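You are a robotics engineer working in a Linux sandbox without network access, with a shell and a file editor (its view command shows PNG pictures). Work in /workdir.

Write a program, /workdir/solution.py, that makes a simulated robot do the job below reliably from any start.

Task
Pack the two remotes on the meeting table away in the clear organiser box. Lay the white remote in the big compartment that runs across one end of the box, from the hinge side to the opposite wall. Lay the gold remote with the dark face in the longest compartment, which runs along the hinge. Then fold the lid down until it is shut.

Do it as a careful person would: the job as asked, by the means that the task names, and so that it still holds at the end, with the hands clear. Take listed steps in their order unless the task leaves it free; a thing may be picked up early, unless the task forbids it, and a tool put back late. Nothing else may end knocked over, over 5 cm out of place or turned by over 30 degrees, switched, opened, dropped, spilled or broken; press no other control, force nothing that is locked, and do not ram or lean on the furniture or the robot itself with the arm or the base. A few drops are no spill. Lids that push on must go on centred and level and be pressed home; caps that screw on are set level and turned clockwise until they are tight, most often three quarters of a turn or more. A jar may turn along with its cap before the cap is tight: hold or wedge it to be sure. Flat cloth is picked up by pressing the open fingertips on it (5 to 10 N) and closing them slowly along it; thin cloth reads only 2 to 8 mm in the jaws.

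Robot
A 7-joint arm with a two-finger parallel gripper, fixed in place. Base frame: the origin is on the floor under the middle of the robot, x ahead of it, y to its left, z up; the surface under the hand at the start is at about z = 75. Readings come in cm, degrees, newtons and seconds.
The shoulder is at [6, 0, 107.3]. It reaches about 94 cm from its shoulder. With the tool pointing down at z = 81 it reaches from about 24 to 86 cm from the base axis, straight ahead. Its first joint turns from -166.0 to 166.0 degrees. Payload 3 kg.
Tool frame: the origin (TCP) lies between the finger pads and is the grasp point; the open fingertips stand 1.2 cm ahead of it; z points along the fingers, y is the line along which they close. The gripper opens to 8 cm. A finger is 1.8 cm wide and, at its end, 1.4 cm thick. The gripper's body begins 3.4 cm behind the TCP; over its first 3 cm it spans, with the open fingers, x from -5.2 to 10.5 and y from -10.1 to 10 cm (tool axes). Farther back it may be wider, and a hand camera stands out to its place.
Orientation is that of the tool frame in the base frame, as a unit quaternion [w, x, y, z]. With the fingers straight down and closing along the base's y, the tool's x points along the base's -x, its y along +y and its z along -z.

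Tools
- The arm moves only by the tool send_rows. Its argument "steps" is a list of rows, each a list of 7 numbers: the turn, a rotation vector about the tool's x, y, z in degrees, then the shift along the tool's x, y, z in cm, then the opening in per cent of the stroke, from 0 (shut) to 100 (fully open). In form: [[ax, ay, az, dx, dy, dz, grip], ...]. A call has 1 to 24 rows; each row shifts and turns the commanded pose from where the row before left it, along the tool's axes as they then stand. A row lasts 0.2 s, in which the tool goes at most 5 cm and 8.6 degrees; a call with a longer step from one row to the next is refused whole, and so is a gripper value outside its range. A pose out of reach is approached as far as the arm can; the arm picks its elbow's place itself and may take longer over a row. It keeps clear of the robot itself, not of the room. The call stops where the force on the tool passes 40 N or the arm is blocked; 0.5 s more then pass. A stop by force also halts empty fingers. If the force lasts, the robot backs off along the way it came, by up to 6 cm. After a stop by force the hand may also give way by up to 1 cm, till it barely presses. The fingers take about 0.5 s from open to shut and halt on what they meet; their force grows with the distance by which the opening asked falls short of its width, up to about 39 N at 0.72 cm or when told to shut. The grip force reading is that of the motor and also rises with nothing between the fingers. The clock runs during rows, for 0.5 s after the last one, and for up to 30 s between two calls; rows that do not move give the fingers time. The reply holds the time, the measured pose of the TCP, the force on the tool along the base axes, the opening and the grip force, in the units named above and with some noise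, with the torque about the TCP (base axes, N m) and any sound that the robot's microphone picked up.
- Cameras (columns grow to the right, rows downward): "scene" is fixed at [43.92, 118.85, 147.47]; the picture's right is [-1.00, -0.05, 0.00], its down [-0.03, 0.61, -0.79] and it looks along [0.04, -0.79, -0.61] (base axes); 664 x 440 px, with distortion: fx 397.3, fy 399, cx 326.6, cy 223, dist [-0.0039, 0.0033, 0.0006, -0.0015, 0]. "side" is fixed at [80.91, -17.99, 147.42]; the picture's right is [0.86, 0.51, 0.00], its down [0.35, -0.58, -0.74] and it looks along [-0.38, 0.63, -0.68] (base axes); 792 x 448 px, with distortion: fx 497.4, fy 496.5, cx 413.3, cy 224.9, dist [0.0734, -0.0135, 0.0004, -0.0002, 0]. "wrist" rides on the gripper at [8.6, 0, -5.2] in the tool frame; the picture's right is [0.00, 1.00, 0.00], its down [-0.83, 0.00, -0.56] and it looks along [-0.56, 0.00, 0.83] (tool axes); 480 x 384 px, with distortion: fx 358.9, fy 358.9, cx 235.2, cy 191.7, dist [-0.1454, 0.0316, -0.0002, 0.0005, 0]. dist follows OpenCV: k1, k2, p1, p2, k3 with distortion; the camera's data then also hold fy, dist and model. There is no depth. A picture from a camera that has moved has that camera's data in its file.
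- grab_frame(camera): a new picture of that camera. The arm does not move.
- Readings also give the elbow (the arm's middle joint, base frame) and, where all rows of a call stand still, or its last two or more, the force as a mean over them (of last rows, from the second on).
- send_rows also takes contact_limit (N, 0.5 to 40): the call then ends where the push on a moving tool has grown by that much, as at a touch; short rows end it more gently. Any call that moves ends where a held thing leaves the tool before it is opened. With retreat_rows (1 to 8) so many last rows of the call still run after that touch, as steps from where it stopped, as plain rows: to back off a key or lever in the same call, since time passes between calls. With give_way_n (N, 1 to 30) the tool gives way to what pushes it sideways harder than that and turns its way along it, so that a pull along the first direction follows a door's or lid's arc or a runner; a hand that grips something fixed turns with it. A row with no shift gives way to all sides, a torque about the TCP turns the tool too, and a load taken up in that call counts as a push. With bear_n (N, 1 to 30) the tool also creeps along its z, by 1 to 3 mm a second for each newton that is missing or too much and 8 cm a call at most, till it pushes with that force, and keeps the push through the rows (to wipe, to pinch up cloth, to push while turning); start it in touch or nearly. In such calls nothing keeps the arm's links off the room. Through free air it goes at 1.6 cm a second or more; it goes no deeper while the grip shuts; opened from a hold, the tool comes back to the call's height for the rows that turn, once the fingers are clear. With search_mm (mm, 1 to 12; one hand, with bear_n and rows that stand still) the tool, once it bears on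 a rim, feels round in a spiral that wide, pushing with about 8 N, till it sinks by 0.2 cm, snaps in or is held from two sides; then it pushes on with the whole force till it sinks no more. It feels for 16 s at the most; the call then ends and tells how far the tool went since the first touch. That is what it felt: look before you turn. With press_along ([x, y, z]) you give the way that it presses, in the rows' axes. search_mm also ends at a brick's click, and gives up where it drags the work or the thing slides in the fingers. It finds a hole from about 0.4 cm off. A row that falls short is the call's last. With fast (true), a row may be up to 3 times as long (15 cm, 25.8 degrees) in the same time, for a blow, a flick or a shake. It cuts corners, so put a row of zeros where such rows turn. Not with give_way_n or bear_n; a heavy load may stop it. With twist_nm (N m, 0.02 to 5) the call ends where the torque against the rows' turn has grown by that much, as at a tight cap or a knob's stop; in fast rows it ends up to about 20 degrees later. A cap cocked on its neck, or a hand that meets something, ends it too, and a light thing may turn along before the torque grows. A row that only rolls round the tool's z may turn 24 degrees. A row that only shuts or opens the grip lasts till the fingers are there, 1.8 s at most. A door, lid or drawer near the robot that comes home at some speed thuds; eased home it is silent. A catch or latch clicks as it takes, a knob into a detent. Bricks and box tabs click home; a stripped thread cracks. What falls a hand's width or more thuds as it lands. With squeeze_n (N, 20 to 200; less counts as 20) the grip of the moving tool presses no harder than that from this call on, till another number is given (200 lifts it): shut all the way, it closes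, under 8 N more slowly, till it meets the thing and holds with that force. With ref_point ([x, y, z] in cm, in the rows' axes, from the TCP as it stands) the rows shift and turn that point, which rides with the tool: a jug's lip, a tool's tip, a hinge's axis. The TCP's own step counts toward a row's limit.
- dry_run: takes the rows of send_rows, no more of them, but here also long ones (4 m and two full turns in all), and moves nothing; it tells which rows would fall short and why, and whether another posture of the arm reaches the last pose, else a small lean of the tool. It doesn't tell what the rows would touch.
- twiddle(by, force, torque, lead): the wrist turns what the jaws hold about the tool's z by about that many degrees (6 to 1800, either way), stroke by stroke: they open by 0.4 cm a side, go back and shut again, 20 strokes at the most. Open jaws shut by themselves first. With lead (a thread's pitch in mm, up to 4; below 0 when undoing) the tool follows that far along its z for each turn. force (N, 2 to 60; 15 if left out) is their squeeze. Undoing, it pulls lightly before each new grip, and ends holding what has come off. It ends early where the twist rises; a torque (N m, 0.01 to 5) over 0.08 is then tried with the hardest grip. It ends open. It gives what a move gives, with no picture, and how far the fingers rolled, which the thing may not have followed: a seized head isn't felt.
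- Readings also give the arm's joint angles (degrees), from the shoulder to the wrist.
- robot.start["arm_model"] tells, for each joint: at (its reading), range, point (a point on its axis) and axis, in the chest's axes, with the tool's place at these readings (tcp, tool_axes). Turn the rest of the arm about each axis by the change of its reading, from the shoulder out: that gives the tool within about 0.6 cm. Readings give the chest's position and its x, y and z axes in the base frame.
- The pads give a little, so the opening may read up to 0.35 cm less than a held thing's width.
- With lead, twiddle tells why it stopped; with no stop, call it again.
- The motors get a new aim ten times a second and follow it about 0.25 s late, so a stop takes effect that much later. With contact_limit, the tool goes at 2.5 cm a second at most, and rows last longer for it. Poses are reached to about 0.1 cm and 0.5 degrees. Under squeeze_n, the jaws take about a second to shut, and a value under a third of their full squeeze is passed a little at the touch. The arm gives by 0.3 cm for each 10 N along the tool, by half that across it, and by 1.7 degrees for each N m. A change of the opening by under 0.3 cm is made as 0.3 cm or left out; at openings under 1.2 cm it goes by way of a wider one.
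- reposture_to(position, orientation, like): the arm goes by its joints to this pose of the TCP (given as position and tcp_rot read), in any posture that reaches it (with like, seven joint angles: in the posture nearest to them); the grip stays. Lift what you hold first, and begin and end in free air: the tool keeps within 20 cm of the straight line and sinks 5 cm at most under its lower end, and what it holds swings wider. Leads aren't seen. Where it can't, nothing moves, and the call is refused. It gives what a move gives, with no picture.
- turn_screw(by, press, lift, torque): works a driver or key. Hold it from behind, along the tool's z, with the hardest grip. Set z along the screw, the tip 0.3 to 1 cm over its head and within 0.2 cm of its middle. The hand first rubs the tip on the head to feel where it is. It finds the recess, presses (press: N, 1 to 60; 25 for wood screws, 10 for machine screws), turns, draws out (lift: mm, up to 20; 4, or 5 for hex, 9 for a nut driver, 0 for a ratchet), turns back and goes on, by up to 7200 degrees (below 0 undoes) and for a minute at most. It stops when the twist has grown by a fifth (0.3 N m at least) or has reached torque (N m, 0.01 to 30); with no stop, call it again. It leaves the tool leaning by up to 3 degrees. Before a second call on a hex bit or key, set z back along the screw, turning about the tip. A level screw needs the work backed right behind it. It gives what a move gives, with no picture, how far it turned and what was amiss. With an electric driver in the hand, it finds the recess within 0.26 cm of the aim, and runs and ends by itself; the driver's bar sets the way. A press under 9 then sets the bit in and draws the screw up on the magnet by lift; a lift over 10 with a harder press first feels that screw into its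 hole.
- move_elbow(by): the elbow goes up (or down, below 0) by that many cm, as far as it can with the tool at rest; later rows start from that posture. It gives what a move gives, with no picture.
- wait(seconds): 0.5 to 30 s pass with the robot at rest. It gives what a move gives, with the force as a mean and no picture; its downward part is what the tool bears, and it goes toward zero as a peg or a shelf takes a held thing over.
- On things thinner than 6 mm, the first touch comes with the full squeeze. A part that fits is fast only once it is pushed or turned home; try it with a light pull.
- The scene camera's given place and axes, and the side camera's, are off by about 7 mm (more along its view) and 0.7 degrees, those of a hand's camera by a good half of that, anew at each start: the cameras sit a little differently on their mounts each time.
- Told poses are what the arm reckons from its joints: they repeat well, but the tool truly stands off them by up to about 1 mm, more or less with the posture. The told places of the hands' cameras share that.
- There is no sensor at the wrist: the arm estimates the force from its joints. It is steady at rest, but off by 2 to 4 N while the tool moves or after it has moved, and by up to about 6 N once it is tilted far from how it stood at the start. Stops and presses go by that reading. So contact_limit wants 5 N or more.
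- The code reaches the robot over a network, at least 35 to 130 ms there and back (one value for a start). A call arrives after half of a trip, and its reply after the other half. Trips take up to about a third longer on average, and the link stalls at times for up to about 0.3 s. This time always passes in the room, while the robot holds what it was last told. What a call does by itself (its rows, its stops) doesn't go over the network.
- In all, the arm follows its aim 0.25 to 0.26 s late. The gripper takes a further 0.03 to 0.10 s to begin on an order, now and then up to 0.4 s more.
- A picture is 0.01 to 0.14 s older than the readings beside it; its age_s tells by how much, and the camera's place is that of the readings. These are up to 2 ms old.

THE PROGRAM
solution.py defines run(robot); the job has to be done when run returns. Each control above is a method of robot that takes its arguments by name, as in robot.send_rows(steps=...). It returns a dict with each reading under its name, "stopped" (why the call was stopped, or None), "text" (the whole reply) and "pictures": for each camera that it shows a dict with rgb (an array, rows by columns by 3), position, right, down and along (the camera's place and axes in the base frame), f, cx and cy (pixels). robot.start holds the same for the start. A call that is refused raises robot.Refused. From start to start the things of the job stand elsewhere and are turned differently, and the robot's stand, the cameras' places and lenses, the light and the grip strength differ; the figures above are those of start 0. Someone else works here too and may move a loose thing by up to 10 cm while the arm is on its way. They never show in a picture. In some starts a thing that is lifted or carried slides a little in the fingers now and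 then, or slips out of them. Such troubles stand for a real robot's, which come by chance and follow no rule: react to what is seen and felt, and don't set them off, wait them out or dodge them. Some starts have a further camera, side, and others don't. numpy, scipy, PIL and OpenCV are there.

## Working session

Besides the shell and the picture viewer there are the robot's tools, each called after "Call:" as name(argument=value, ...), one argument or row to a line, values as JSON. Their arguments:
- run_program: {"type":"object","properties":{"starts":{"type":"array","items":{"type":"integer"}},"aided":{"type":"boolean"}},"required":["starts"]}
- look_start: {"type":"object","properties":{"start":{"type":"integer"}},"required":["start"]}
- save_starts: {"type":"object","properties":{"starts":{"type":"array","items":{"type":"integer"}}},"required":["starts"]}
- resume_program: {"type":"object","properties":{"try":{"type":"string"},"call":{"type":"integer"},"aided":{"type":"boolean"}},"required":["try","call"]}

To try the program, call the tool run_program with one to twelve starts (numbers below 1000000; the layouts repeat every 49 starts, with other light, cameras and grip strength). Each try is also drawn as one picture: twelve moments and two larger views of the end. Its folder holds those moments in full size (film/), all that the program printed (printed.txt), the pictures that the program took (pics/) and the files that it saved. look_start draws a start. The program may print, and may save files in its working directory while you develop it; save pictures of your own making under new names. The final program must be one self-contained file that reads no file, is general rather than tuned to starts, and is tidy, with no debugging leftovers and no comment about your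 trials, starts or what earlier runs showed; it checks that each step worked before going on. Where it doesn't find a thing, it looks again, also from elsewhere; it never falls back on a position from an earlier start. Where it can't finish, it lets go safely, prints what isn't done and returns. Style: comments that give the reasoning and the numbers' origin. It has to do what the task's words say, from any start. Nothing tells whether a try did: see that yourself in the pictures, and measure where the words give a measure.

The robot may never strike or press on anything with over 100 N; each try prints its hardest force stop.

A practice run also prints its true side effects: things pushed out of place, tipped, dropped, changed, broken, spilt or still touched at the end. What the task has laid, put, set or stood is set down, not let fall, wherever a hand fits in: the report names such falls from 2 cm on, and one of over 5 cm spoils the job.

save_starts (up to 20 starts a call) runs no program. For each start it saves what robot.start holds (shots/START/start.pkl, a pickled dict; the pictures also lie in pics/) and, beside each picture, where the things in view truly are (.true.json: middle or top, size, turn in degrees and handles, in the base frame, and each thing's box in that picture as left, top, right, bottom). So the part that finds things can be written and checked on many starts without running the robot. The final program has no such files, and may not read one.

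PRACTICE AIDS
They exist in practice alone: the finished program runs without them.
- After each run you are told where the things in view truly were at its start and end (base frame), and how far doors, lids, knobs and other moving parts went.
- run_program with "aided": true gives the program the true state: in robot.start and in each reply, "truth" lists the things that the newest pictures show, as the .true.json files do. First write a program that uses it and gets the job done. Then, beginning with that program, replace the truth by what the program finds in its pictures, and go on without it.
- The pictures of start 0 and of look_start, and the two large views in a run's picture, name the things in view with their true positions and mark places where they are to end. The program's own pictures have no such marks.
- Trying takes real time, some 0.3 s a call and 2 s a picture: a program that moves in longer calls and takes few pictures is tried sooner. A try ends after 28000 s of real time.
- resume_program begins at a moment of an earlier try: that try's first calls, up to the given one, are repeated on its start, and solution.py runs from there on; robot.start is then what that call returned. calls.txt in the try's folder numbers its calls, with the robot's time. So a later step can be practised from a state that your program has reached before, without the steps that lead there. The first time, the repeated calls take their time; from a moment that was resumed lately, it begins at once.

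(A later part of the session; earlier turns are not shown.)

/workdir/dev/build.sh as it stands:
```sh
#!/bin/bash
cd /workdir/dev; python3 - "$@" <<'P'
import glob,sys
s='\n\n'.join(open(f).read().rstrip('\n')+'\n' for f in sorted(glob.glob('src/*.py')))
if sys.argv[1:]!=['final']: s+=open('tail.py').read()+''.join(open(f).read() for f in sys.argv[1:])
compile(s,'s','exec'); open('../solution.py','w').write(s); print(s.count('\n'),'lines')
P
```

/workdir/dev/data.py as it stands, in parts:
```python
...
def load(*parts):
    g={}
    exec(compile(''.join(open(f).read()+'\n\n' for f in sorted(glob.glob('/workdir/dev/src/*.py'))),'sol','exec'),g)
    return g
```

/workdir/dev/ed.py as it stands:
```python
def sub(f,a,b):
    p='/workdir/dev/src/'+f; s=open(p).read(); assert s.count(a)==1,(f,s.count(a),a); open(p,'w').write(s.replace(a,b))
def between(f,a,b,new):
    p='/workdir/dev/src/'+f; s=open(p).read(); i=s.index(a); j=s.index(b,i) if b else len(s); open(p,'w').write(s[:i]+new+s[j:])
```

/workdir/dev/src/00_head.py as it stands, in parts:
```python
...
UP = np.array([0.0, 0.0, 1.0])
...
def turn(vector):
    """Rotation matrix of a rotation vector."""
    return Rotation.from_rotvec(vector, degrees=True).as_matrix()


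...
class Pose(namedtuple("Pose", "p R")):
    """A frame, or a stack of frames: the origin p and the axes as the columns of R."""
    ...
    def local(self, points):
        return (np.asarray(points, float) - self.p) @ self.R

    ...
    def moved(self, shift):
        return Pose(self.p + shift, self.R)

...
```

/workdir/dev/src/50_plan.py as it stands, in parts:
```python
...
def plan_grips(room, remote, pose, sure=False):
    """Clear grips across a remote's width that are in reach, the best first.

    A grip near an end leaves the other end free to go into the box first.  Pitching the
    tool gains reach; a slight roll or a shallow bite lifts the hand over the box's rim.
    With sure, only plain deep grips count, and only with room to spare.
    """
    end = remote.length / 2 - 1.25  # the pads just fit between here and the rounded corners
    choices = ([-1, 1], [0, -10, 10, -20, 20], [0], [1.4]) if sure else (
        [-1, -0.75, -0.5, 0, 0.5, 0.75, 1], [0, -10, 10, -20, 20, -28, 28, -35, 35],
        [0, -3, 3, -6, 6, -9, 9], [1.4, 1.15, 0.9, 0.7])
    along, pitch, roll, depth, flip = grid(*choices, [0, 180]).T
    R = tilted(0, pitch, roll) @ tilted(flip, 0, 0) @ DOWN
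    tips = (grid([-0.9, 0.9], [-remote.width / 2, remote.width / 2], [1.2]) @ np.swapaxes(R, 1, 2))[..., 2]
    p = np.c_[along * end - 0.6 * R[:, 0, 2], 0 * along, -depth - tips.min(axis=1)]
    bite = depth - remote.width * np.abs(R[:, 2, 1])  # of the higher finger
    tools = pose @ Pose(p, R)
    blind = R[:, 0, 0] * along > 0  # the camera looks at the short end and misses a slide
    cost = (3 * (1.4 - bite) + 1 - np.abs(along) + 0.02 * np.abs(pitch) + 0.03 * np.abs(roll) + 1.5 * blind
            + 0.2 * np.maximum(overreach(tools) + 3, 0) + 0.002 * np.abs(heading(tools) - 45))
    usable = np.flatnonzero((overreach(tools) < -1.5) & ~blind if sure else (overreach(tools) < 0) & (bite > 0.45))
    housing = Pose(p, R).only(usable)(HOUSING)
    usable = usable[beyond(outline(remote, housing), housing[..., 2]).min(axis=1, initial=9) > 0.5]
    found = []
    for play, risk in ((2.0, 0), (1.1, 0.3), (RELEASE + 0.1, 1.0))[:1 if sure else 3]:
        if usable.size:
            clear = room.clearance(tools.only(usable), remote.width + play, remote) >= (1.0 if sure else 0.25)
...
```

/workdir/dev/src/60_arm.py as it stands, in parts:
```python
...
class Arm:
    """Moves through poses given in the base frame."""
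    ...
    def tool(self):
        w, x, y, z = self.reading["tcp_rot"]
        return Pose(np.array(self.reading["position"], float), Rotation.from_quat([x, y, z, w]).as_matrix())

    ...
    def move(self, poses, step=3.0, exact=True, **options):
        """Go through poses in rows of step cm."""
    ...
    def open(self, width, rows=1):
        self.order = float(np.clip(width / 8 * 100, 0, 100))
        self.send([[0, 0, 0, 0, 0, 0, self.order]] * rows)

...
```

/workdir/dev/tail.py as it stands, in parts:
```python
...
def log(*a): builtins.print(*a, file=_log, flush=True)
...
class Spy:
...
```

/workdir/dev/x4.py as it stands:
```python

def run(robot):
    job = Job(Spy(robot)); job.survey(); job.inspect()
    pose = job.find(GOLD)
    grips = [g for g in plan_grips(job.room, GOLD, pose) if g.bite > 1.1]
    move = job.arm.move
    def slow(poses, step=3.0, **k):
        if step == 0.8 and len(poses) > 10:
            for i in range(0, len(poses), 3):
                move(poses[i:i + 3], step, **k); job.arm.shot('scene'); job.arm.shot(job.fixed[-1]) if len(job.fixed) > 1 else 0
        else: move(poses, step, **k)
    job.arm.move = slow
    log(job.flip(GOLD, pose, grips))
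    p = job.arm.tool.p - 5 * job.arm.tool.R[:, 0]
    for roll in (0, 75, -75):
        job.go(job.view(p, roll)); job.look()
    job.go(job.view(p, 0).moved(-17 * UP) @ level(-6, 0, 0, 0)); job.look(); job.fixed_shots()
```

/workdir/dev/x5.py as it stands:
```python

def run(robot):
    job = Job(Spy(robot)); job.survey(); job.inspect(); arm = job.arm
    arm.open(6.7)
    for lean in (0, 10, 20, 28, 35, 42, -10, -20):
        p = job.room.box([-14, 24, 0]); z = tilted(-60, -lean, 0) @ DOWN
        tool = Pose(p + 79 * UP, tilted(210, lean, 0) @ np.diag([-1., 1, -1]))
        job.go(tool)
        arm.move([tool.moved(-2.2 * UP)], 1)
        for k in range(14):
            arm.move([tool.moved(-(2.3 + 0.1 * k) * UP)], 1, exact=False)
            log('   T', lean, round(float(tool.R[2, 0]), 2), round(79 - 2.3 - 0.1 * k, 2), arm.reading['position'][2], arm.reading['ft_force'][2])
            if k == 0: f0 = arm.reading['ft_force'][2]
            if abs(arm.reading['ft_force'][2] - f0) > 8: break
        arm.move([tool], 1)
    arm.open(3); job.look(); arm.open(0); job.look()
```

Call:
run_program(
  starts=[0],
)

```text
start 0: the program crashed; ended at 40 s after 23 calls; force stops 0; side effects: none; picture: runs/029_start0/film.png
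truly, at the start (base frame, cm): white office remote middle [49.8, 73.1, 75.9], turned -2.0 degrees; organiser's left compartment top [58.7, 47.7, 75.2], turned -90.0 degrees; gold remote middle [37.9, 23.9, 75.9], turned -128.0 degrees; organiser's long back compartment top [63.2, 30.8, 75.2], turned -90.0 degrees; organiser lid middle [69.1, 36.0, 90.4], turned to 86.0 degrees (shut 0.0, open 191.0); organiser latch middle [67.0, 36.0, 101.0], turned to 26.0 degrees (shut 0.0, open 80.0); pen barrel middle [56.1, 10.9, 75.6], turned 176.0 degrees; pen barrel middle [58.7, 7.1, 75.6], turned 146.0 degrees; pen cap middle [61.1, 11.5, 75.8], turned 81.0 degrees; pen cap middle [63.1, 13.8, 75.8], turned -96.0 degrees; plus key middle [34.7, 25.3, 76.9], slid to -0.0 (shut 0.0, open 0.1)
truly, at the end (base frame, cm): white office remote middle [49.8, 73.1, 75.9], turned -2.0 degrees; organiser's left compartment top [58.7, 47.8, 75.2], turned -90.0 degrees; gold remote middle [37.9, 23.9, 75.9], turned -128.0 degrees; organiser's long back compartment top [63.1, 30.9, 75.2], turned -90.0 degrees; organiser lid middle [69.1, 36.0, 90.4], turned to 86.1 degrees (shut 0.0, open 191.0); mode key middle [48.9, 72.6, 76.9], slid to -0.0 (shut 0.0, open 0.1); minus key middle [48.3, 74.3, 76.9], slid to -0.0 (shut 0.0, open 0.1); power key middle [49.8, 74.2, 76.9], slid to -0.0 (shut 0.0, open 0.1); plus key middle [51.4, 74.2, 76.9], slid to -0.0 (shut 0.0, open 0.1); organiser box middle [58.4, 36.1, 77.7], turned -90.0 degrees; plus key middle [34.7, 25.3, 76.9], slid to -0.0 (shut 0.0, open 0.1); organiser latch middle [67.0, 36.0, 101.0], turned to 26.0 degrees (shut 0.0, open 80.0)
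truly, parts that move: organiser lid turns from 0 (shut) to 191 (open) degrees: 86 at the start, 86 to 86.1 on the way, 86.1 at the end; organiser latch turns from 0 (shut) to 80 (open) degrees: 26 at the start, 26 to 26 on the way, 26 at the end; plus key slides from 0 (shut) to 1 (open) mm: -0 at the start, -0 to -0 on the way, -0 at the end; clean key slides from 0 (shut) to 1 (open) mm: -0 at the start, -0 to -0 on the way, -0 at the end; timer key slides from 0 (shut) to 1 (open) mm: -0 at the start, -0 to -0 on the way, -0 at the end; quiet key slides from 0 (shut) to 1 (open) mm: -0 at the start, -0 to -0 on the way, -0 at the end; light key slides from 0 (shut) to 1 (open) mm: -0 at the start, -0 to -0 on the way, -0 at the end; eco key slides from 0 (shut) to 1 (open) mm: -0 at the start, -0 to -0 on the way, -0 at the end
Traceback (most recent call last):
  File "solution.py", line 1576, in run
    arm.move([tool], 1)
    ~~~~~~~~^^^^^^^^^^^
  File "solution.py", line 973, in move
    raise Mishap("the arm fell short of its way")
<run_path>.Mishap: the arm fell short of its way
```

```bash
cd /workdir/dev; tail -16 ../runs/029_start0/log.txt | cut -c1-170
```

```text
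   met 0.9375 [58.42 36.    0.  ] -0.2266295334280103
== refit_box box [58.42 36.  ] -0.23 fix [ 0.28  0.38 -0.19  0.21 -0.24 -0.32] 0.0s True
   label 0.074368834 [ 0.21 -0.    0.01]
   in place white 0.3860247 [-6.43 -1.65 77.  ]
   in place gold 0.40490937 [ -1.65 -15.12  77.  ]
#15 t27.8  open n1 p[47.55, 29.21, 106.99] F[1.1, 0.3, 0.1] w6.69 q[18, -7, 17, 126, 2, 60, -2]   
#17 t33.2  go n22 p[44.87, 55.26, 83.32] F[-2.7, -0.4, 1.5] w6.69 q[28, 45, 30, 96, -29, 47, -113]   
#18 t34.6  go n4 p[44.62, 60.09, 79.07] F[-1.6, 0.0, 1.0] w6.69 q[32, 57, 32, 83, -35, 51, -135]   
#19 t35.9   n3 p[44.53, 60.02, 76.97] F[-3.2, -1.1, 7.5] w6.69 q[33, 59, 31, 82, -36, 49, -134]   
#20 t36.7   n1 p[44.6, 60.12, 76.99] F[-2.3, -3.1, 11.2] w6.69 q[33, 59, 31, 82, -36, 50, -134]   
   T 0 0.0 76.7 76.99 11.2
#21 t37.6   n1 p[44.58, 60.05, 76.89] F[-3.4, -3.6, 15.0] w6.69 q[34, 59, 31, 82, -36, 50, -134]   
   T 0 0.0 76.6 76.89 15.0
#22 t38.4   n1 p[44.58, 60.09, 76.9] F[-3.8, -5.5, 24.9] w6.69 q[34, 59, 31, 82, -36, 50, -134]   
   T 0 0.0 76.5 76.9 24.9
#23 t39.6   n3 p[44.25, 59.98, 77.78] F[-0.7, -0.9, 0.7] w6.69 q[31, 58, 33, 84, -34, 49, -137]   
```

```bash
cd /workdir/dev; sed -i 's/\[-14, 24, 0\]/[-21, 16, 0]/; s/tilted(210, lean, 0) @ np.diag(\[-1., 1, -1\])/tilted(180, -lean, 0) @ DOWN/; s/^        job.go(tool)/        log(job.room.clearance(stack([tool.moved(-2.5 * UP)]), 6.7)); job.go(tool)/; s/arm.move(\[tool\], 1)/arm.move([tool], 1, exact=False)/; s/(0, 10, 20, 28, 35, 42, -10, -20)/(0, 10, 20, 28, 35, -10, -20)/' x5.py; ./build.sh x5.py
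```

```text
1577 lines
```

Call:
run_program(
  starts=[0],
  aided=true,
)

```text
start 0: the program ran to its end; ended at 97 s after 93 calls; force stops 0; side effects: none; picture: runs/030_start0/film.png
truly, at the start (base frame, cm): white office remote middle [49.8, 73.1, 75.9], turned -2.0 degrees; organiser's left compartment top [58.7, 47.7, 75.2], turned -90.0 degrees; gold remote middle [37.9, 23.9, 75.9], turned -128.0 degrees; organiser's long back compartment top [63.2, 30.8, 75.2], turned -90.0 degrees; organiser lid middle [69.1, 36.0, 90.4], turned to 86.0 degrees (shut 0.0, open 191.0); organiser latch middle [67.0, 36.0, 101.0], turned to 26.0 degrees (shut 0.0, open 80.0); pen barrel middle [56.1, 10.9, 75.6], turned 176.0 degrees; pen barrel middle [58.7, 7.1, 75.6], turned 146.0 degrees; pen cap middle [61.1, 11.5, 75.8], turned 81.0 degrees; pen cap middle [63.1, 13.8, 75.8], turned -96.0 degrees; plus key middle [34.7, 25.3, 76.9], slid to -0.0 (shut 0.0, open 0.1)
truly, at the end (base frame, cm): white office remote middle [49.8, 73.1, 75.9], turned -2.0 degrees; organiser's left compartment top [58.7, 47.7, 75.2], turned -90.0 degrees; gold remote middle [37.9, 23.9, 75.9], turned -128.0 degrees; organiser's long back compartment top [63.2, 30.8, 75.2], turned -90.0 degrees; organiser lid middle [69.1, 36.0, 90.4], turned to 86.0 degrees (shut 0.0, open 191.0); battery cover middle [49.6, 68.7, 75.1], slid to 0.0 (shut 0.0, open 5.4); mode key middle [48.9, 72.6, 76.9], slid to -0.0 (shut 0.0, open 0.1); minus key middle [48.3, 74.3, 76.9], slid to -0.0 (shut 0.0, open 0.1); power key middle [49.8, 74.2, 76.9], slid to -0.0 (shut 0.0, open 0.1); plus key middle [51.4, 74.2, 76.9], slid to -0.0 (shut 0.0, open 0.1); organiser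 box middle [58.4, 36.0, 77.7], turned -90.0 degrees; plus key middle [34.7, 25.3, 76.9], slid to -0.0 (shut 0.0, open 0.1); organiser latch middle [67.0, 36.0, 101.0], turned to 26.0 degrees (shut 0.0, open 80.0)
truly, parts that move: organiser lid turns from 0 (shut) to 191 (open) degrees: 86 at the start, 86 to 86 on the way, 86 at the end; organiser latch turns from 0 (shut) to 80 (open) degrees: 26 at the start, 26 to 26 on the way, 26 at the end; plus key slides from 0 (shut) to 1 (open) mm: -0 at the start, -0 to -0 on the way, -0 at the end; clean key slides from 0 (shut) to 1 (open) mm: -0 at the start, -0 to -0 on the way, -0 at the end; lock key slides from 0 (shut) to 1 (open) mm: -0 at the start, -0 to -0 on the way, -0 at the end; timer key slides from 0 (shut) to 1 (open) mm: -0 at the start, -0 to -0 on the way, -0 at the end; quiet key slides from 0 (shut) to 1 (open) mm: -0 at the start, -0 to -0 on the way, -0 at the end; light key slides from 0 (shut) to 1 (open) mm: -0 at the start, -0 to -0 on the way, -0 at the end
```

```bash
cd /workdir/dev; grep -E '^   T|^\[' ../runs/030_start0/log.txt | awk '/^\[/{printf "\n%s ",$0;next} {printf "%s|%s:%s/%s ", $2,$4,$5,$6}' | cut -c1-400; f=$(ls ../runs/030_start0 | grep wrist | tail -2 | sed 's/.pkl//'); python3 - $f <<'E'
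import sys,pickle,cv2,numpy as np
im=[pickle.load(open(f'../runs/030_start0/{n}.pkl','rb'))['rgb'][260:384,100:380,::-1] for n in sys.argv[1:]]
cv2.imwrite('m1.png',cv2.resize((255*(np.hstack(im)/255.)**.55).astype(np.uint8),None,fx=2,fy=2,interpolation=cv2.INTER_CUBIC))
E
```

```text
[4.9] 0|76.7:76.76/2.3 0|76.6:76.62/0.9 0|76.5:76.51/2.1 0|76.4:76.42/2.3 0|76.3:76.28/3.1 0|76.2:76.22/4.6 0|76.1:76.22/6.7 0|76.0:76.22/10.4 
[4.54] 10|76.7:76.72/0.5 10|76.6:76.55/0.1 10|76.5:76.58/-0.5 10|76.4:76.37/-0.5 10|76.3:76.34/2.2 10|76.2:76.34/5.8 10|76.1:76.34/12.9 
[3.95] 20|76.7:76.69/2.3 20|76.6:76.6/0.3 20|76.5:76.47/0.6 20|76.4:76.47/0.7 20|76.3:76.46/6.2 20|76.2:76.46/9.1 20|76.1:76.46/18.4 
[3.03] 28|76.7:76.75/1.2 28|76.6:76.64/0.4 28|76.5:76.52/0.4 28|76.4:76.49/3.1 28|76.3:76.48/9.3 
[2.05] 35|76.7:76.66/0.3 35|76.6:76.67/-0.8 35|76.5:76.52/1.1 35|76.4:76.52/3.6 35|76.3:76.51/8.1 35|76.2:76.51/16.2 
[3.88] -10|76.7:76.7/1.6 -10|76.6:76.61/1.0 -10|76.5:76.51/2.4 -10|76.4:76.39/1.3 -10|76.3:76.34/2.8 -10|76.2:76.34/4.6 -10|76.1:76.34/10.3 
[2.48] -20|76.7:76.69/1.3 -20|76.6:76.7/0.5 -20|76.5:76.46/1.7 -20|76.4:76.45/4.4 -20|76.3:76.45/7.5 -20|76.2:76.45/13.2 
```

View /workdir/dev/m1.png

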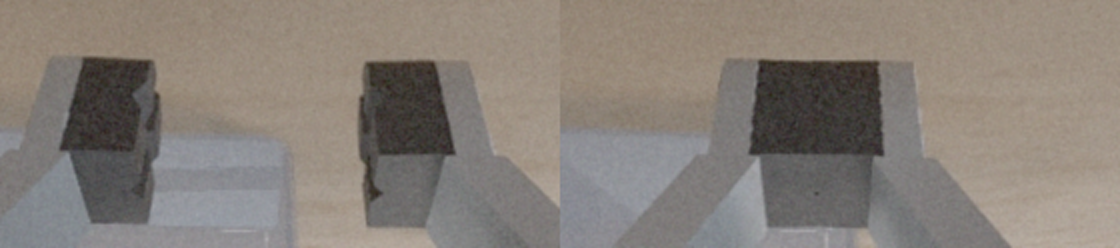

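```bash
cd /workdir/dev; python3 - <<'E'
from ed import *
sub('50_plan.py','[0], [1.4]) if sure','[0], [1.6]) if sure')
sub('50_plan.py','[1.4, 1.15, 0.9, 0.7])','[1.6, 1.35, 1.15, 0.9, 0.7])')
sub('50_plan.py','3 * (1.4 - bite)','3 * (1.6 - bite)')
E
./build.sh x4.py
```

```text
1578 lines
```

Call:
run_program(
  starts=[0],
  aided=true,
)

```text
start 0: the program crashed; ended at 60 s after 32 calls; force stops 0; side effects: none; picture: runs/031_start0/film.png
truly, at the start (base frame, cm): white office remote middle [49.8, 73.1, 75.9], turned -2.0 degrees; organiser's left compartment top [58.7, 47.7, 75.2], turned -90.0 degrees; gold remote middle [37.9, 23.9, 75.9], turned -128.0 degrees; organiser's long back compartment top [63.2, 30.8, 75.2], turned -90.0 degrees; organiser lid middle [69.1, 36.0, 90.4], turned to 86.0 degrees (shut 0.0, open 191.0); organiser latch middle [67.0, 36.0, 101.0], turned to 26.0 degrees (shut 0.0, open 80.0); pen barrel middle [56.1, 10.9, 75.6], turned 176.0 degrees; pen barrel middle [58.7, 7.1, 75.6], turned 146.0 degrees; pen cap middle [61.1, 11.5, 75.8], turned 81.0 degrees; pen cap middle [63.1, 13.8, 75.8], turned -96.0 degrees; plus key middle [34.7, 25.3, 76.9], slid to -0.0 (shut 0.0, open 0.1)
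truly, at the end (base frame, cm): white office remote middle [49.8, 73.1, 75.9], turned -2.0 degrees; organiser's left compartment top [58.7, 47.7, 75.2], turned -90.0 degrees; gold remote middle [40.1, 47.7, 75.9], turned -146.0 degrees; organiser's long back compartment top [63.2, 30.8, 75.2], turned -90.0 degrees; organiser lid middle [69.1, 36.0, 90.4], turned to 86.0 degrees (shut 0.0, open 191.0); turbo key middle [39.0, 47.3, 76.9], slid to -0.0 (shut 0.0, open 0.1); light key middle [38.4, 48.1, 76.9], slid to -0.0 (shut 0.0, open 0.1); lock key middle [37.9, 48.9, 76.9], slid to -0.0 (shut 0.0, open 0.1); sleep key middle [39.9, 47.9, 76.9], slid to -0.0 (shut 0.0, open 0.1); quiet key middle [39.4, 48.7, 76.9], slid to -0.0 (shut 0.0, open 0.1); plus key middle [37.5, 49.9, 76.9], slid to -0.0 (shut 0.0, open 0.1); clean key middle [38.9, 49.5, 76.9], slid to -0.0 (shut 0.0, open 0.1); swing key middle [40.9, 48.6, 76.9], slid to -0.0 (shut 0.0, open 0.1); eco key middle [40.3, 49.4, 76.9], slid to -0.0 (shut 0.0, open 0.1); timer key middle [39.8, 50.2, 76.9], slid to -0.0 (shut 0.0, open 0.1); minus key middle [39.0, 50.9, 76.9], slid to -0.0 (shut 0.0, open 0.1)
truly, parts that move: organiser lid turns from 0 (shut) to 191 (open) degrees: 86 at the start, 86 to 86 on the way, 86 at the end; organiser latch turns from 0 (shut) to 80 (open) degrees: 26 at the start, 26 to 26 on the way, 26 at the end; plus key slides from 0 (shut) to 1 (open) mm: -0 at the start, -0 to -0 on the way, -0 at the end; clean key slides from 0 (shut) to 1 (open) mm: -0 at the start, -0 to -0 on the way, -0 at the end; lock key slides from 0 (shut) to 1 (open) mm: -0 at the start, -0 to -0 on the way, -0 at the end; timer key slides from 0 (shut) to 1 (open) mm: -0 at the start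, -0 to -0 on the way, -0 at the end; quiet key slides from 0 (shut) to 1 (open) mm: -0 at the start, -0 to -0 on the way, -0 at the end; light key slides from 0 (shut) to 1 (open) mm: -0 at the start, -0 to -0 on the way, -0 at the end
Traceback (most recent call last):
  File "solution.py", line 1574, in run
    log(job.flip(GOLD, pose, grips))
        ~~~~~~~~^^^^^^^^^^^^^^^^^^^
  File "solution.py", line 1359, in flip
    return self.stage(remote, pose, sorted(grips, key=lambda grip: -grip.lean), flip=True)
           ~~~~~~~~~~^^^^^^^^^^^^^^^^^^^^^^^^^^^^^^^^^^^^^^^^^^^^^^^^^^^^^^^^^^^^^^^^^^^^^
  File "solution.py", line 1352, in stage
    self.set_down(*tools)
    ~~~~~~~~~~~~~^^^^^^^^
  File "solution.py", line 1296, in set_down
    self.go(self.above(tool, 4))
    ~~~~~~~^^^^^^^^^^^^^^^^^^^^^
  File "solution.py", line 1035, in go
    self.arm.move(way, 3.0 if self.load else 4.0)
    ~~~~~~~~~~~~~^^^^^^^^^^^^^^^^^^^^^^^^^^^^^^^^
  File "solution.py", line 1572, in slow
    else: move(poses, step, **k)
          ~~~~^^^^^^^^^^^^^^^^^^
  File "solution.py", line 969, in move
    if not self.send(self.rows(fill([self.tool, part[0]], 4, 7)[:3] + part[1:]), **options):
           ~~~~~~~~~^^^^^^^^^^^^^^^^^^^^^^^^^^^^^^^^^^^^^^^^^^^^^^^^^^^^^^^^^^^^^^^^^^^^^^^
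  File "solution.py", line 961, in send
    raise Mishap(why)
<run_path>.Mishap: stopped in row 19: the held thing left the tool; the commanded pose is now the measured one
```

```bash
cd /workdir/dev; grep -v -e ' pic ' ../runs/031_start0/log.txt | tail -32 | sed -E 's/ +/ /g; s/<stage<flip//' | cut -c1-140
```

```text
#1 t0.8 open<survey n1 p[49.1, 12.94, 114.75] F[-0.1, 0.0, 0.0] w8.0 q[15, -20, 2, 128, 0, 72, 16] []
 lid 86.0 box [58.4 36. ] 0 | [-8.6 37.1 75.9] 88 0 | [-20.5 -12.1 75.9] -38 0
#4 t8.1 overhead<survey n7 p[47.37, 29.12, 106.95] F[-1.3, 0.1, 3.5] w8.0 q[25, -7, 10, 127, 2, 60, -1] []
#6 t12.7 overhead<survey n17 p[48.99, 44.3, 107.02] F[-1.4, 0.7, 0.6] w8.0 q[33, 12, 14, 103, -4, 65, 94] 
#8 t18.0 overhead<survey n22 p[55.55, 27.55, 106.91] F[-0.2, 2.2, 1.3] w8.0 q[17, 4, 13, 114, 0, 62, -33] 
#9 t19.6 overhead<survey n5 p[57.11, 23.62, 107.05] F[-1.2, -0.1, 0.2] w8.0 q[14, 3, 11, 116, -1, 62, -63] 
== survey box [58.43 35.95] -0.32 fix [ 0.26 0.35 -0.17 0.17 -0.27 -0.26] 19.0s 
#12 t22.8 go<inspect n11 p[47.57, 29.12, 107.04] F[1.5, -1.9, 0.3] w8.0 q[18, -7, 17, 126, 2, 60, -2] 
#13 t23.6 open<inspect n1 p[47.59, 29.11, 107.04] F[1.6, -1.8, 0.3] w8.0 q[18, -7, 17, 126, 2, 60, -2] 
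 met 0.9427083333333334 [58.43 35.95 0. ] -0.29865961820084136
== refit_box box [58.43 35.95] -0.30 fix [ 0.26 0.35 -0.17 0.17 -0.27 -0.26] 0.0s True
 label 0.0680204 [ 0.15 -0. 0.14]
 in place white 0.38956589 [-6.43 -1.69 77. ]
 in place gold 0.41859657 [-6.11 1.81 77. ]
#18 t40.5 go<examine<find n5 p[30.94, 19.23, 106.9] F[-3.0, -0.9, 0.8] w8.0 q[23, -45, 13, 158, 10, 66, -8] 
 examine gold 0.85386425 [-20.42 -12. 76.8 ]
 stage True 35.0 [-21. 0.15 76.7 ] [ 0. 0.87 -0.48]
#22 t44.1 open<approach<take n1 p[31.0, 19.34, 106.99] F[-2.8, -1.4, 1.4] w6.69 q[23, -44, 13, 157, 10, 66, -8] 
#24 t48.3 slow<go<approach<take n17 p[32.03, 28.69, 84.18] F[-0.5, -1.2, 1.8] w6.69 q[20, 8, 37, 151, -62, 47, -31] 
 close look 0.87545186 0.24520862929268955 0.11426355421646571
#26 t49.7 slow<take n3 p[33.19, 27.54, 79.67] F[-2.1, -1.0, 3.1] w6.69 q[20, 18, 32, 148, -74, 47, -23] 
#27 t51.6 slow<feel<take n6 p[33.11, 27.64, 76.7] F[-1.4, -0.2, 1.3] w6.69 q[22, 24, 30, 146, -79, 48, -18] 
#28 t53.1 open<take n1 p[33.11, 27.61, 76.73] F[-2.2, 0.7, 1.2] w4.65 q[22, 24, 30, 146, -79, 48, -18] 
 lid 86.0 box [58.4 36. ] 0 | [-8.6 37.1 75.9] 88 0 | [-20.5 -12.1 76. ] -38 0
 grip -1.0 1.6 6.7 [ 4.98 -0. 3.35] 
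#30 t54.9 slow<back_off<take n5 p[33.16, 27.53, 83.17] F[-3.3, -0.3, 0.0] w4.65 q[19, 10, 35, 151, -66, 45, -30] 
 lid 86.0 box [58.4 36. ] 0 | [-8.6 37.1 75.9] 88 0 | [-20.4 -12.2 82.4] -38 0
#32 t59.5 slow<go<set_down n22 p[36.42, 45.27, 89.69] F[-2.1, 0.0, -1.1] w0.0 q[-19, 44, 62, 128, -141, 4, 57] stopped in row 19: the held t
 lid 86.0 box [58.4 36. ] 0 | [-8.6 37.1 75.9] 88 0 | [-18.3 11.7 75.9] -56 0
```

```bash
cd /workdir/dev; cat x3.py | head -20; cat > x6.py <<'E'

def run(robot):
    r = Spy(robot)
    arm = Arm.__new__(Arm); arm.robot = r; arm.reading = robot.start; arm.order = 0.0
    def st(tag):
        g = r.T['gold remote']; log('   S', tag, arm.tool.local(g['centre']), g.get('tilt'), arm.opening, arm.reading['gripper_force'])
    t0 = arm.tool
    for k in range(3):
        arm.reading = r.wait(seconds=3); st('wait')
    arm.move([t0.moved(12 * UP)]); st('up')
    for k in range(1, 10):
        arm.move([t0.moved(12 * UP) @ Pose(np.zeros(3), turn([0, 10 * k, 0]))], exact=False); st(k)
E
./build.sh x6.py; sed -n 28,33p ../runs/031_start0/calls.txt | cut -c1-100
```

```text
def run(robot):
    robot = Spy(robot); job = Job(robot); arm = job.arm
    job.look()
    box = robot.box(); job.room = Room(box, 0)
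    def st(*tag):
        b = robot.box(); log('ST', *tag, robot.T['organiser lid']['now'], box.local(b.p)[:2], round(b.yaw - box.yaw, 1), robot.T["organiser's left compartment"]['top'][2], robot.last.get('heard'))
    arm.open(FORK_GAP); hold = HOLDS[0]
    swing = plan_swing(box, hold, False)
    job.go(swing[0]); arm.move(swing[1:6], 0.3); arm.move(swing[6:], 0.8); st('up')
    box = robot.box()
    for a in (86, 88, 90, 92, 94, 96, 99):
        arm.move([fork(box, a, hold, SHY)], 0.2); st(a, 'pushed'); job.look()
        arm.move([fork(box, a, hold, -2)], 0.3); st(a, 'out'); arm.wait(2); st(a, 'rest')
        now = robot.T['organiser lid']['now']
        if not 70 < now < 110: break
        arm.move([fork(box, now, hold, -2, 1.6), fork(box, now, hold, SHY, 1.6)], 0.5); st('in')
1573 lines
28 53.1 s send_rows
29 53.2 s grab_frame
30 54.9 s send_rows
31 55.0 s dry_run
32 59.5 s send_rows
```

Call:
resume_program(
  try="031_start0",
  call=30,
  aided=true,
)

```text
start 0: the program ran to its end; ended at 77 s after 13 calls; force stops 0; side effects: remote d is still touched; picture: runs/032_start0/film.png
truly, at the start (base frame, cm): white office remote middle [49.8, 73.1, 75.9], turned -2.0 degrees; organiser's left compartment top [58.7, 47.7, 75.2], turned -90.0 degrees; gold remote middle [37.9, 23.9, 75.9], turned -128.0 degrees; organiser's long back compartment top [63.2, 30.8, 75.2], turned -90.0 degrees; organiser lid middle [69.1, 36.0, 90.4], turned to 86.0 degrees (shut 0.0, open 191.0); organiser latch middle [67.0, 36.0, 101.0], turned to 26.0 degrees (shut 0.0, open 80.0); pen barrel middle [56.1, 10.9, 75.6], turned 176.0 degrees; pen barrel middle [58.7, 7.1, 75.6], turned 146.0 degrees; pen cap middle [61.1, 11.5, 75.8], turned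 81.0 degrees; pen cap middle [63.1, 13.8, 75.8], turned -96.0 degrees; plus key middle [34.7, 25.3, 76.9], slid to -0.0 (shut 0.0, open 0.1)
truly, at the end (base frame, cm): white office remote middle [49.8, 73.1, 75.9], turned -2.0 degrees; organiser's left compartment top [58.7, 47.7, 75.2], turned -90.0 degrees; gold remote middle [34.1, 26.8, 101.1], turned -129.0 degrees; organiser's long back compartment top [63.2, 30.8, 75.2], turned -90.0 degrees; organiser lid middle [69.1, 36.0, 90.4], turned to 86.0 degrees (shut 0.0, open 191.0); minus key middle [33.8, 28.2, 97.8], slid to -0.0 (shut 0.0, open 0.1); plus key middle [32.6, 26.8, 97.9], slid to -0.0 (shut 0.0, open 0.1); clean key middle [33.3, 27.5, 99.0], slid to -0.0 (shut 0.0, open 0.1); timer key middle [34.0, 28.4, 98.9], slid to -0.0 (shut 0.0, open 0.1); lock key middle [32.5, 26.6, 99.0], slid to -0.0 (shut 0.0, open 0.1); quiet key middle [33.3, 27.5, 99.9], slid to -0.0 (shut 0.0, open 0.1); eco key middle [34.0, 28.4, 99.9], slid to -0.0 (shut 0.0, open 0.1); light key middle [32.6, 26.6, 99.9], slid to -0.0 (shut 0.0, open 0.1); sleep key middle [33.4, 27.4, 100.8], slid to -0.0 (shut 0.0, open 0.1); swing key middle [34.1, 28.3, 100.8], slid to -0.0 (shut 0.0, open 0.1); turbo key middle [32.7, 26.5, 100.9], slid to -0.0 (shut 0.0, open 0.1)
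truly, parts that move: organiser lid turns from 0 (shut) to 191 (open) degrees: 86 at the start, 86 to 86 on the way, 86 at the end; organiser latch turns from 0 (shut) to 80 (open) degrees: 26 at the start, 26 to 26 on the way, 26 at the end; plus key slides from 0 (shut) to 1 (open) mm: -0 at the start, -0 to -0 on the way, -0 at the end; mode key slides from 0 (shut) to 1 (open) mm: -0 at the start, -0 to -0 on the way, -0 at the end; power key slides from 0 (shut) to 1 (open) mm: -0 at the start, -0 to -0 on the way, -0 at the end; minus key slides from 0 (shut) to 1 (open) mm: -0 at the start, -0 to -0 on the way, -0 at the end; clean key slides from 0 (shut) to 1 (open) mm: -0 at the start, -0 to -0 on the way, -0 at the end; timer key slides from 0 (shut) to 1 (open) mm: -0 at the start, -0 to -0 on the way, -0 at the end
```

```bash
cd /workdir/dev; grep -e '^   S' -e stopped ../runs/032_start0/log.txt | cut -c1-200
```

```text
   S wait [ 4.53 -0.14  4.07] 0 4.65 39.2
   S wait [ 4.53 -0.14  4.07] 0 4.65 39.0
   S wait [ 4.53 -0.14  4.07] 0 4.65 38.6
   S up [ 4.57 -0.06  4.1 ] 0 4.65 39.1
   S 1 [ 4.48 -0.04  4.11] 10 4.65 38.8
   S 2 [ 4.53 -0.07  4.05] 20 4.65 39.2
   S 3 [ 4.5  -0.13  4.08] 30 4.65 39.1
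   S 4 [ 4.57 -0.03  4.09] 40 4.65 39.5
   S 5 [ 4.5  -0.09  4.15] 50 4.65 38.8
   S 6 [ 4.57 -0.06  4.06] 60 4.65 38.8
   S 7 [ 4.45 -0.02  4.16] 69 4.65 39.0
   S 8 [ 4.23 -0.04  4.36] 76 4.65 39.3
   S 9 [ 4.17 -0.05  4.42] 86 4.65 38.7
```

```bash
cd /workdir/dev; ./build.sh x4.py
```

```text
1578 lines
```

Call:
run_program(
  starts=[94,53],
  aided=true,
)

```text
start 94: the program ran to its end; ended at 103 s after 67 calls; force stops 0; side effects: none; picture: runs/033_start94/film.png
truly, at the start (base frame, cm): white office remote middle [63.0, 60.3, 75.9], turned -118.0 degrees; organiser's left compartment top [58.7, 47.7, 75.2], turned -90.0 degrees; gold remote middle [40.1, 15.0, 75.9], turned 104.0 degrees; organiser's long back compartment top [63.2, 30.8, 75.2], turned -90.0 degrees; organiser lid middle [69.1, 36.0, 90.4], turned to 86.0 degrees (shut 0.0, open 191.0)
truly, at the end (base frame, cm): white office remote middle [63.0, 60.3, 75.9], turned -118.0 degrees; organiser's left compartment top [59.7, 48.5, 75.2], turned -87.0 degrees; gold remote middle [37.5, 30.9, 76.1], turned 0.0 degrees; organiser's long back compartment top [65.1, 31.9, 75.2], turned -87.0 degrees; organiser lid middle [70.8, 37.4, 90.4], turned to 86.1 degrees (shut 0.0, open 191.0); battery cover middle [37.5, 34.6, 76.9], slid to 0.0 (shut 0.0, open 5.4); organiser box middle [60.1, 36.8, 77.7], turned -87.0 degrees; pen barrel middle [56.2, 10.9, 75.6], turned 176.0 degrees; pen cap middle [63.1, 13.7, 75.8], turned -96.0 degrees; pen cap middle [61.1, 11.5, 75.8], turned 81.0 degrees; pen barrel middle [58.8, 7.1, 75.6], turned 146.0 degrees; organiser latch middle [68.7, 37.3, 101.0], turned to 26.0 degrees (shut 0.0, open 80.0); plus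 key middle [63.3, 58.4, 76.9], slid to -0.0 (shut 0.0, open 0.1); fan key middle [62.1, 59.7, 76.9], slid to -0.0 (shut 0.0, open 0.1); power key middle [64.0, 59.7, 76.9], slid to -0.0 (shut 0.0, open 0.1); mode key middle [63.0, 61.3, 76.9], slid to -0.0 (shut 0.0, open 0.1)
truly, parts that move: organiser lid turns from 0 (shut) to 191 (open) degrees: 86 at the start, 86 to 86.1 on the way, 86.1 at the end; organiser latch turns from 0 (shut) to 80 (open) degrees: 26 at the start, 26 to 26 on the way, 26 at the end; minus key slides from 0 (shut) to 1 (open) mm: -0 at the start, -0 to -0 on the way, -0 at the end; plus key slides from 0 (shut) to 1 (open) mm: -0 at the start, -0 to -0 on the way, -0 at the end; fan key slides from 0 (shut) to 1 (open) mm: -0 at the start, -0 to -0 on the way, -0 at the end; power key slides from 0 (shut) to 1 (open) mm: -0 at the start, -0 to -0 on the way, -0 at the end; mode key slides from 0 (shut) to 1 (open) mm: -0 at the start, -0 to -0 on the way, -0 at the end; lock key slides from 0 (shut) to 1 (open) mm: -0 at the start, -0 to -0 on the way, -0 at the end

start 53: the program crashed; ended at 97 s after 55 calls; force stops 0; side effects: none; picture: runs/033_start53/film.png
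truly, at the start (base frame, cm): white office remote middle [52.9, 66.3, 75.9], turned 135.0 degrees; organiser's left compartment top [58.7, 42.7, 75.2], turned -90.0 degrees; gold remote middle [38.4, 46.4, 75.9], turned 112.0 degrees; organiser's long back compartment top [63.2, 25.8, 75.2], turned -90.0 degrees; organiser lid middle [69.1, 31.0, 90.4], turned to 86.0 degrees (shut 0.0, open 191.0); power key middle [37.1, 47.2, 76.9], slid to -0.0 (shut 0.0, open 0.1); fan key middle [37.6, 46.1, 76.9], slid to -0.0 (shut 0.0, open 0.1); mode key middle [38.0, 45.0, 76.9], slid to -0.0 (shut 0.0, open 0.1); plus key middle [41.1, 48.5, 76.9], slid to -0.0 (shut 0.0, open 0.1); minus key middle [41.8, 46.8, 76.9], slid to -0.0 (shut 0.0, open 0.1)
truly, at the end (base frame, cm): white office remote middle [52.9, 66.3, 75.9], turned 135.0 degrees; organiser's left compartment top [58.7, 42.7, 75.2], turned -90.0 degrees; gold remote middle [43.3, 16.9, 76.1], turned 0.0 degrees; organiser's long back compartment top [63.2, 25.8, 75.2], turned -90.0 degrees; organiser lid middle [69.1, 31.0, 90.4], turned to 86.0 degrees (shut 0.0, open 191.0); battery cover middle [43.4, 20.6, 76.9], slid to 0.0 (shut 0.0, open 5.4); pen barrel middle [56.2, 5.9, 75.6], turned 176.0 degrees; pen barrel middle [58.8, 2.1, 75.6], turned 146.0 degrees; pen cap middle [61.1, 6.5, 75.8], turned 81.0 degrees; pen cap middle [63.1, 8.7, 75.8], turned -96.0 degrees; organiser box middle [58.5, 31.0, 77.7], turned -90.0 degrees; organiser latch middle [67.0, 31.0, 101.0], turned to 26.0 degrees (shut 0.0, open 80.0)
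truly, parts that move: organiser lid turns from 0 (shut) to 191 (open) degrees: 86 at the start, 86 to 86 on the way, 86 at the end; power key slides from 0 (shut) to 1 (open) mm: -0 at the start, -0 to -0 on the way, -0 at the end; fan key slides from 0 (shut) to 1 (open) mm: -0 at the start, -0 to -0 on the way, -0 at the end; mode key slides from 0 (shut) to 1 (open) mm: -0 at the start, -0 to -0 on the way, -0 at the end; plus key slides from 0 (shut) to 1 (open) mm: -0 at the start, -0 to -0 on the way, -0 at the end; minus key slides from 0 (shut) to 1 (open) mm: -0 at the start, -0 to -0 on the way, -0 at the end; organiser latch turns from 0 (shut) to 80 (open) degrees: 26 at the start, 26 to 26 on the way, 26 at the end; eco key slides from 0 (shut) to 1 (open) mm: -0 at the start, -0 to -0 on the way, -0 at the end
Traceback (most recent call last):
  File "solution.py", line 1577, in run
    job.go(job.view(p, roll)); job.look()
    ~~~~~~^^^^^^^^^^^^^^^^^^^
  File "solution.py", line 1034, in go
    raise Mishap("there is no clear way for the hand")
<run_path>.Mishap: there is no clear way for the hand
```

```bash
cd /workdir/dev; for s in 94 53; do sed -n '/stage True/,$p' ../runs/033_start$s/log.txt | grep -v -e ' pic ' -e '<take' | sed -E 's/ +/ /g; s/<stage<flip//; s/lid.*\|.*\|//' | cut -c1-130; done
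```

```text
 stage True 35.0 [-21. -11.85 76.7 ] [ 0. 0.87 -0.48]
 close look 0.9106014 0.21295225726367725 0.1538120098832104
  [-18.3 -21. 75.9] -165 0
 grip 1.0 1.5999999999999999 6.7 [ 4.95 -0. 3.33] 
  [-14.3 -17.9 82.4] -168 0
#33 t67.4 slow<go<set_down n22 p[39.06, 33.76, 91.68] F[-0.3, -0.2, 0.4] w4.65 q[-58, 73, 73, 147, -118, 17, -10] 
  [-18.2 -1.8 86.2] 101 81
#34 t69.2 slow<go<set_down n6 p[37.54, 38.92, 91.71] F[-0.6, -1.0, -0.4] w4.65 q[-51, 84, 69, 142, -113, 12, 10] 
  [-22.3 4.6 85.7] 87 96
#35 t71.9 slow<feel<set_down n9 p[37.45, 38.96, 87.86] F[0.4, 0.6, 1.9] w4.65 q[-48, 86, 64, 138, -119, 8, 12] stopped in row 9: t
  [-22.5 4.7 81.8] 87 96
#36 t74.3 slow<set_down n9 p[37.54, 33.97, 87.32] F[0.5, 1.2, 11.6] w4.65 q[-53, 78, 59, 142, -115, 0, 7] 
  [-22.5 1. 81.7] 87 108
#39 t76.7 slow<set_down n8 p[37.45, 29.54, 84.43] F[-0.5, -0.5, 5.1] w4.65 q[-54, 72, 52, 143, -114, -6, 4] 
  [-22.8 -1. 80.4] 87 135
#42 t78.6 slow<set_down n6 p[37.5, 26.29, 81.47] F[-0.8, 0.1, 3.4] w4.65 q[-49, 57, 50, 145, -111, -5, 8] 
  [-22.8 -3.3 79. ] 87 152
#45 t80.6 slow<set_down n6 p[37.47, 24.4, 77.83] F[-0.2, -0.4, 2.7] w4.65 q[-34, 38, 47, 149, -85, 10, 1] 
  [-22.8 -4.5 77. ] 87 171
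#48 t81.8 slow<set_down n2 p[37.56, 24.18, 76.89] F[0.2, 0.1, 3.5] w4.65 q[-31, 37, 48, 148, -79, 17, -1] 
  [-22.8 -4.6 76.5] 87 175
#51 t83.3 open<let_go<set_down n3 p[37.53, 24.22, 76.78] F[-0.1, 0.7, -0.6] w5.94 q[-30, 37, 48, 148, -79, 18, -1] 
  [-22.9 -4.7 76.1] 87 180
#52 t84.9 slow<back_off<let_go<set_down n5 p[37.56, 24.08, 83.41] F[-0.8, 0.7, -1.0] w5.94 q[-50, 30, 71, 155, -60, 22, -16] 
True
#54 t87.6 slow<go n10 p[31.59, 23.52, 106.99] F[0.6, 0.1, -1.6] w5.94 q[-93, 47, 140, 152, -30, 71, 26] 
#57 t91.3 slow<go n15 p[41.34, 21.92, 106.95] F[-1.3, -0.2, -0.5] w5.94 q[-76, 52, 120, 139, -44, 78, -50] 
#60 t96.5 slow<go n22 p[33.34, 30.51, 106.91] F[0.3, 0.4, -1.6] w5.94 q[-89, 31, 141, 143, -21, 64, 62] 
#61 t98.5 slow<go n7 p[30.83, 33.29, 107.06] F[-0.5, 0.1, -0.6] w5.94 q[-90, 28, 146, 142, -17, 63, 100] 
#64 t102.3 slow<go n15 p[36.16, 27.7, 89.92] F[-0.7, 0.0, -0.3] w5.94 q[-71, 13, 110, 154, -23, 33, 16] 
 stage True 35.0 [-15. -20.85 76.7 ] [ 0.01 0.87 -0.48]
 close look 0.8487907 0.16970864614882475 0.1698922758431946
 grip 1.0 1.5999999999999999 6.7 [ 4.99 -0. 3.29] 
  [-20.2 15.3 82.4] -158 0
#35 t77.8 slow<go<set_down n22 p[39.88, 31.06, 91.78] F[-0.3, 2.2, 0.3] w4.66 q[-54, 50, 72, 142, -141, 0, 26] 
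  [-15.2 0.2 86.5] 106 78
#36 t80.3 slow<go<set_down n9 p[43.41, 24.91, 91.73] F[-0.3, 2.3, 1.7] w4.66 q[-48, 50, 53, 131, -130, -30, 38] 
  [-15. -4.7 85.7] 90 96
#37 t83.1 slow<feel<set_down n9 p[43.29, 24.89, 87.89] F[-1.0, 3.5, 1.0] w4.66 q[-47, 57, 50, 130, -130, -27, 32] stopped in row 9
  [-15.2 -4.7 81.8] 89 96
#38 t85.6 slow<set_down n9 p[43.24, 19.89, 87.03] F[-1.2, 1.9, 7.7] w4.67 q[-50, 55, 45, 130, -132, -33, 30] 
  [-15.2 -7.9 81.6] 90 112
#41 t88.0 slow<set_down n8 p[43.41, 15.48, 84.52] F[-1.5, 3.2, 3.1] w4.67 q[-57, 62, 49, 125, -153, -33, 45] 
  [-14.9 -10.5 80.5] 90 134
#44 t90.1 slow<set_down n6 p[43.28, 12.15, 81.61] F[1.5, 2.6, 1.1] w4.67 q[-50, 50, 41, 126, -151, -29, 47] 
  [-15.2 -12.7 79. ] 89 152
#47 t92.7 slow<set_down n6 p[43.27, 10.52, 77.8] F[1.7, 2.7, 2.2] w4.66 q[-9, 33, 9, 128, -148, -24, 59] 
  [-15.2 -13.6 76.9] 90 172
#50 t93.9 slow<set_down n2 p[43.29, 9.99, 76.93] F[1.4, 2.8, 3.2] w4.66 q[5, 32, -1, 126, -152, -23, 68] 
  [-15.2 -14.1 76.4] 90 176
#53 t95.6 open<let_go<set_down n3 p[43.25, 10.05, 76.81] F[0.4, 2.1, 1.1] w5.86 q[6, 32, -2, 126, -152, -23, 68] 
  [-15.2 -14.1 76.1] 90 180
#54 t97.2 slow<back_off<let_go<set_down n5 p[43.28, 9.98, 83.49] F[1.1, 2.2, 1.7] w5.86 q[16, 24, -13, 128, -150, -31, 69] 
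True
#55 dry would fall short: row 1, 2, 3, 4 (row 1: joint 5, 6 at its end (1 is at the shoulder); short by 2.2 cm and 5.0 degrees; an
```

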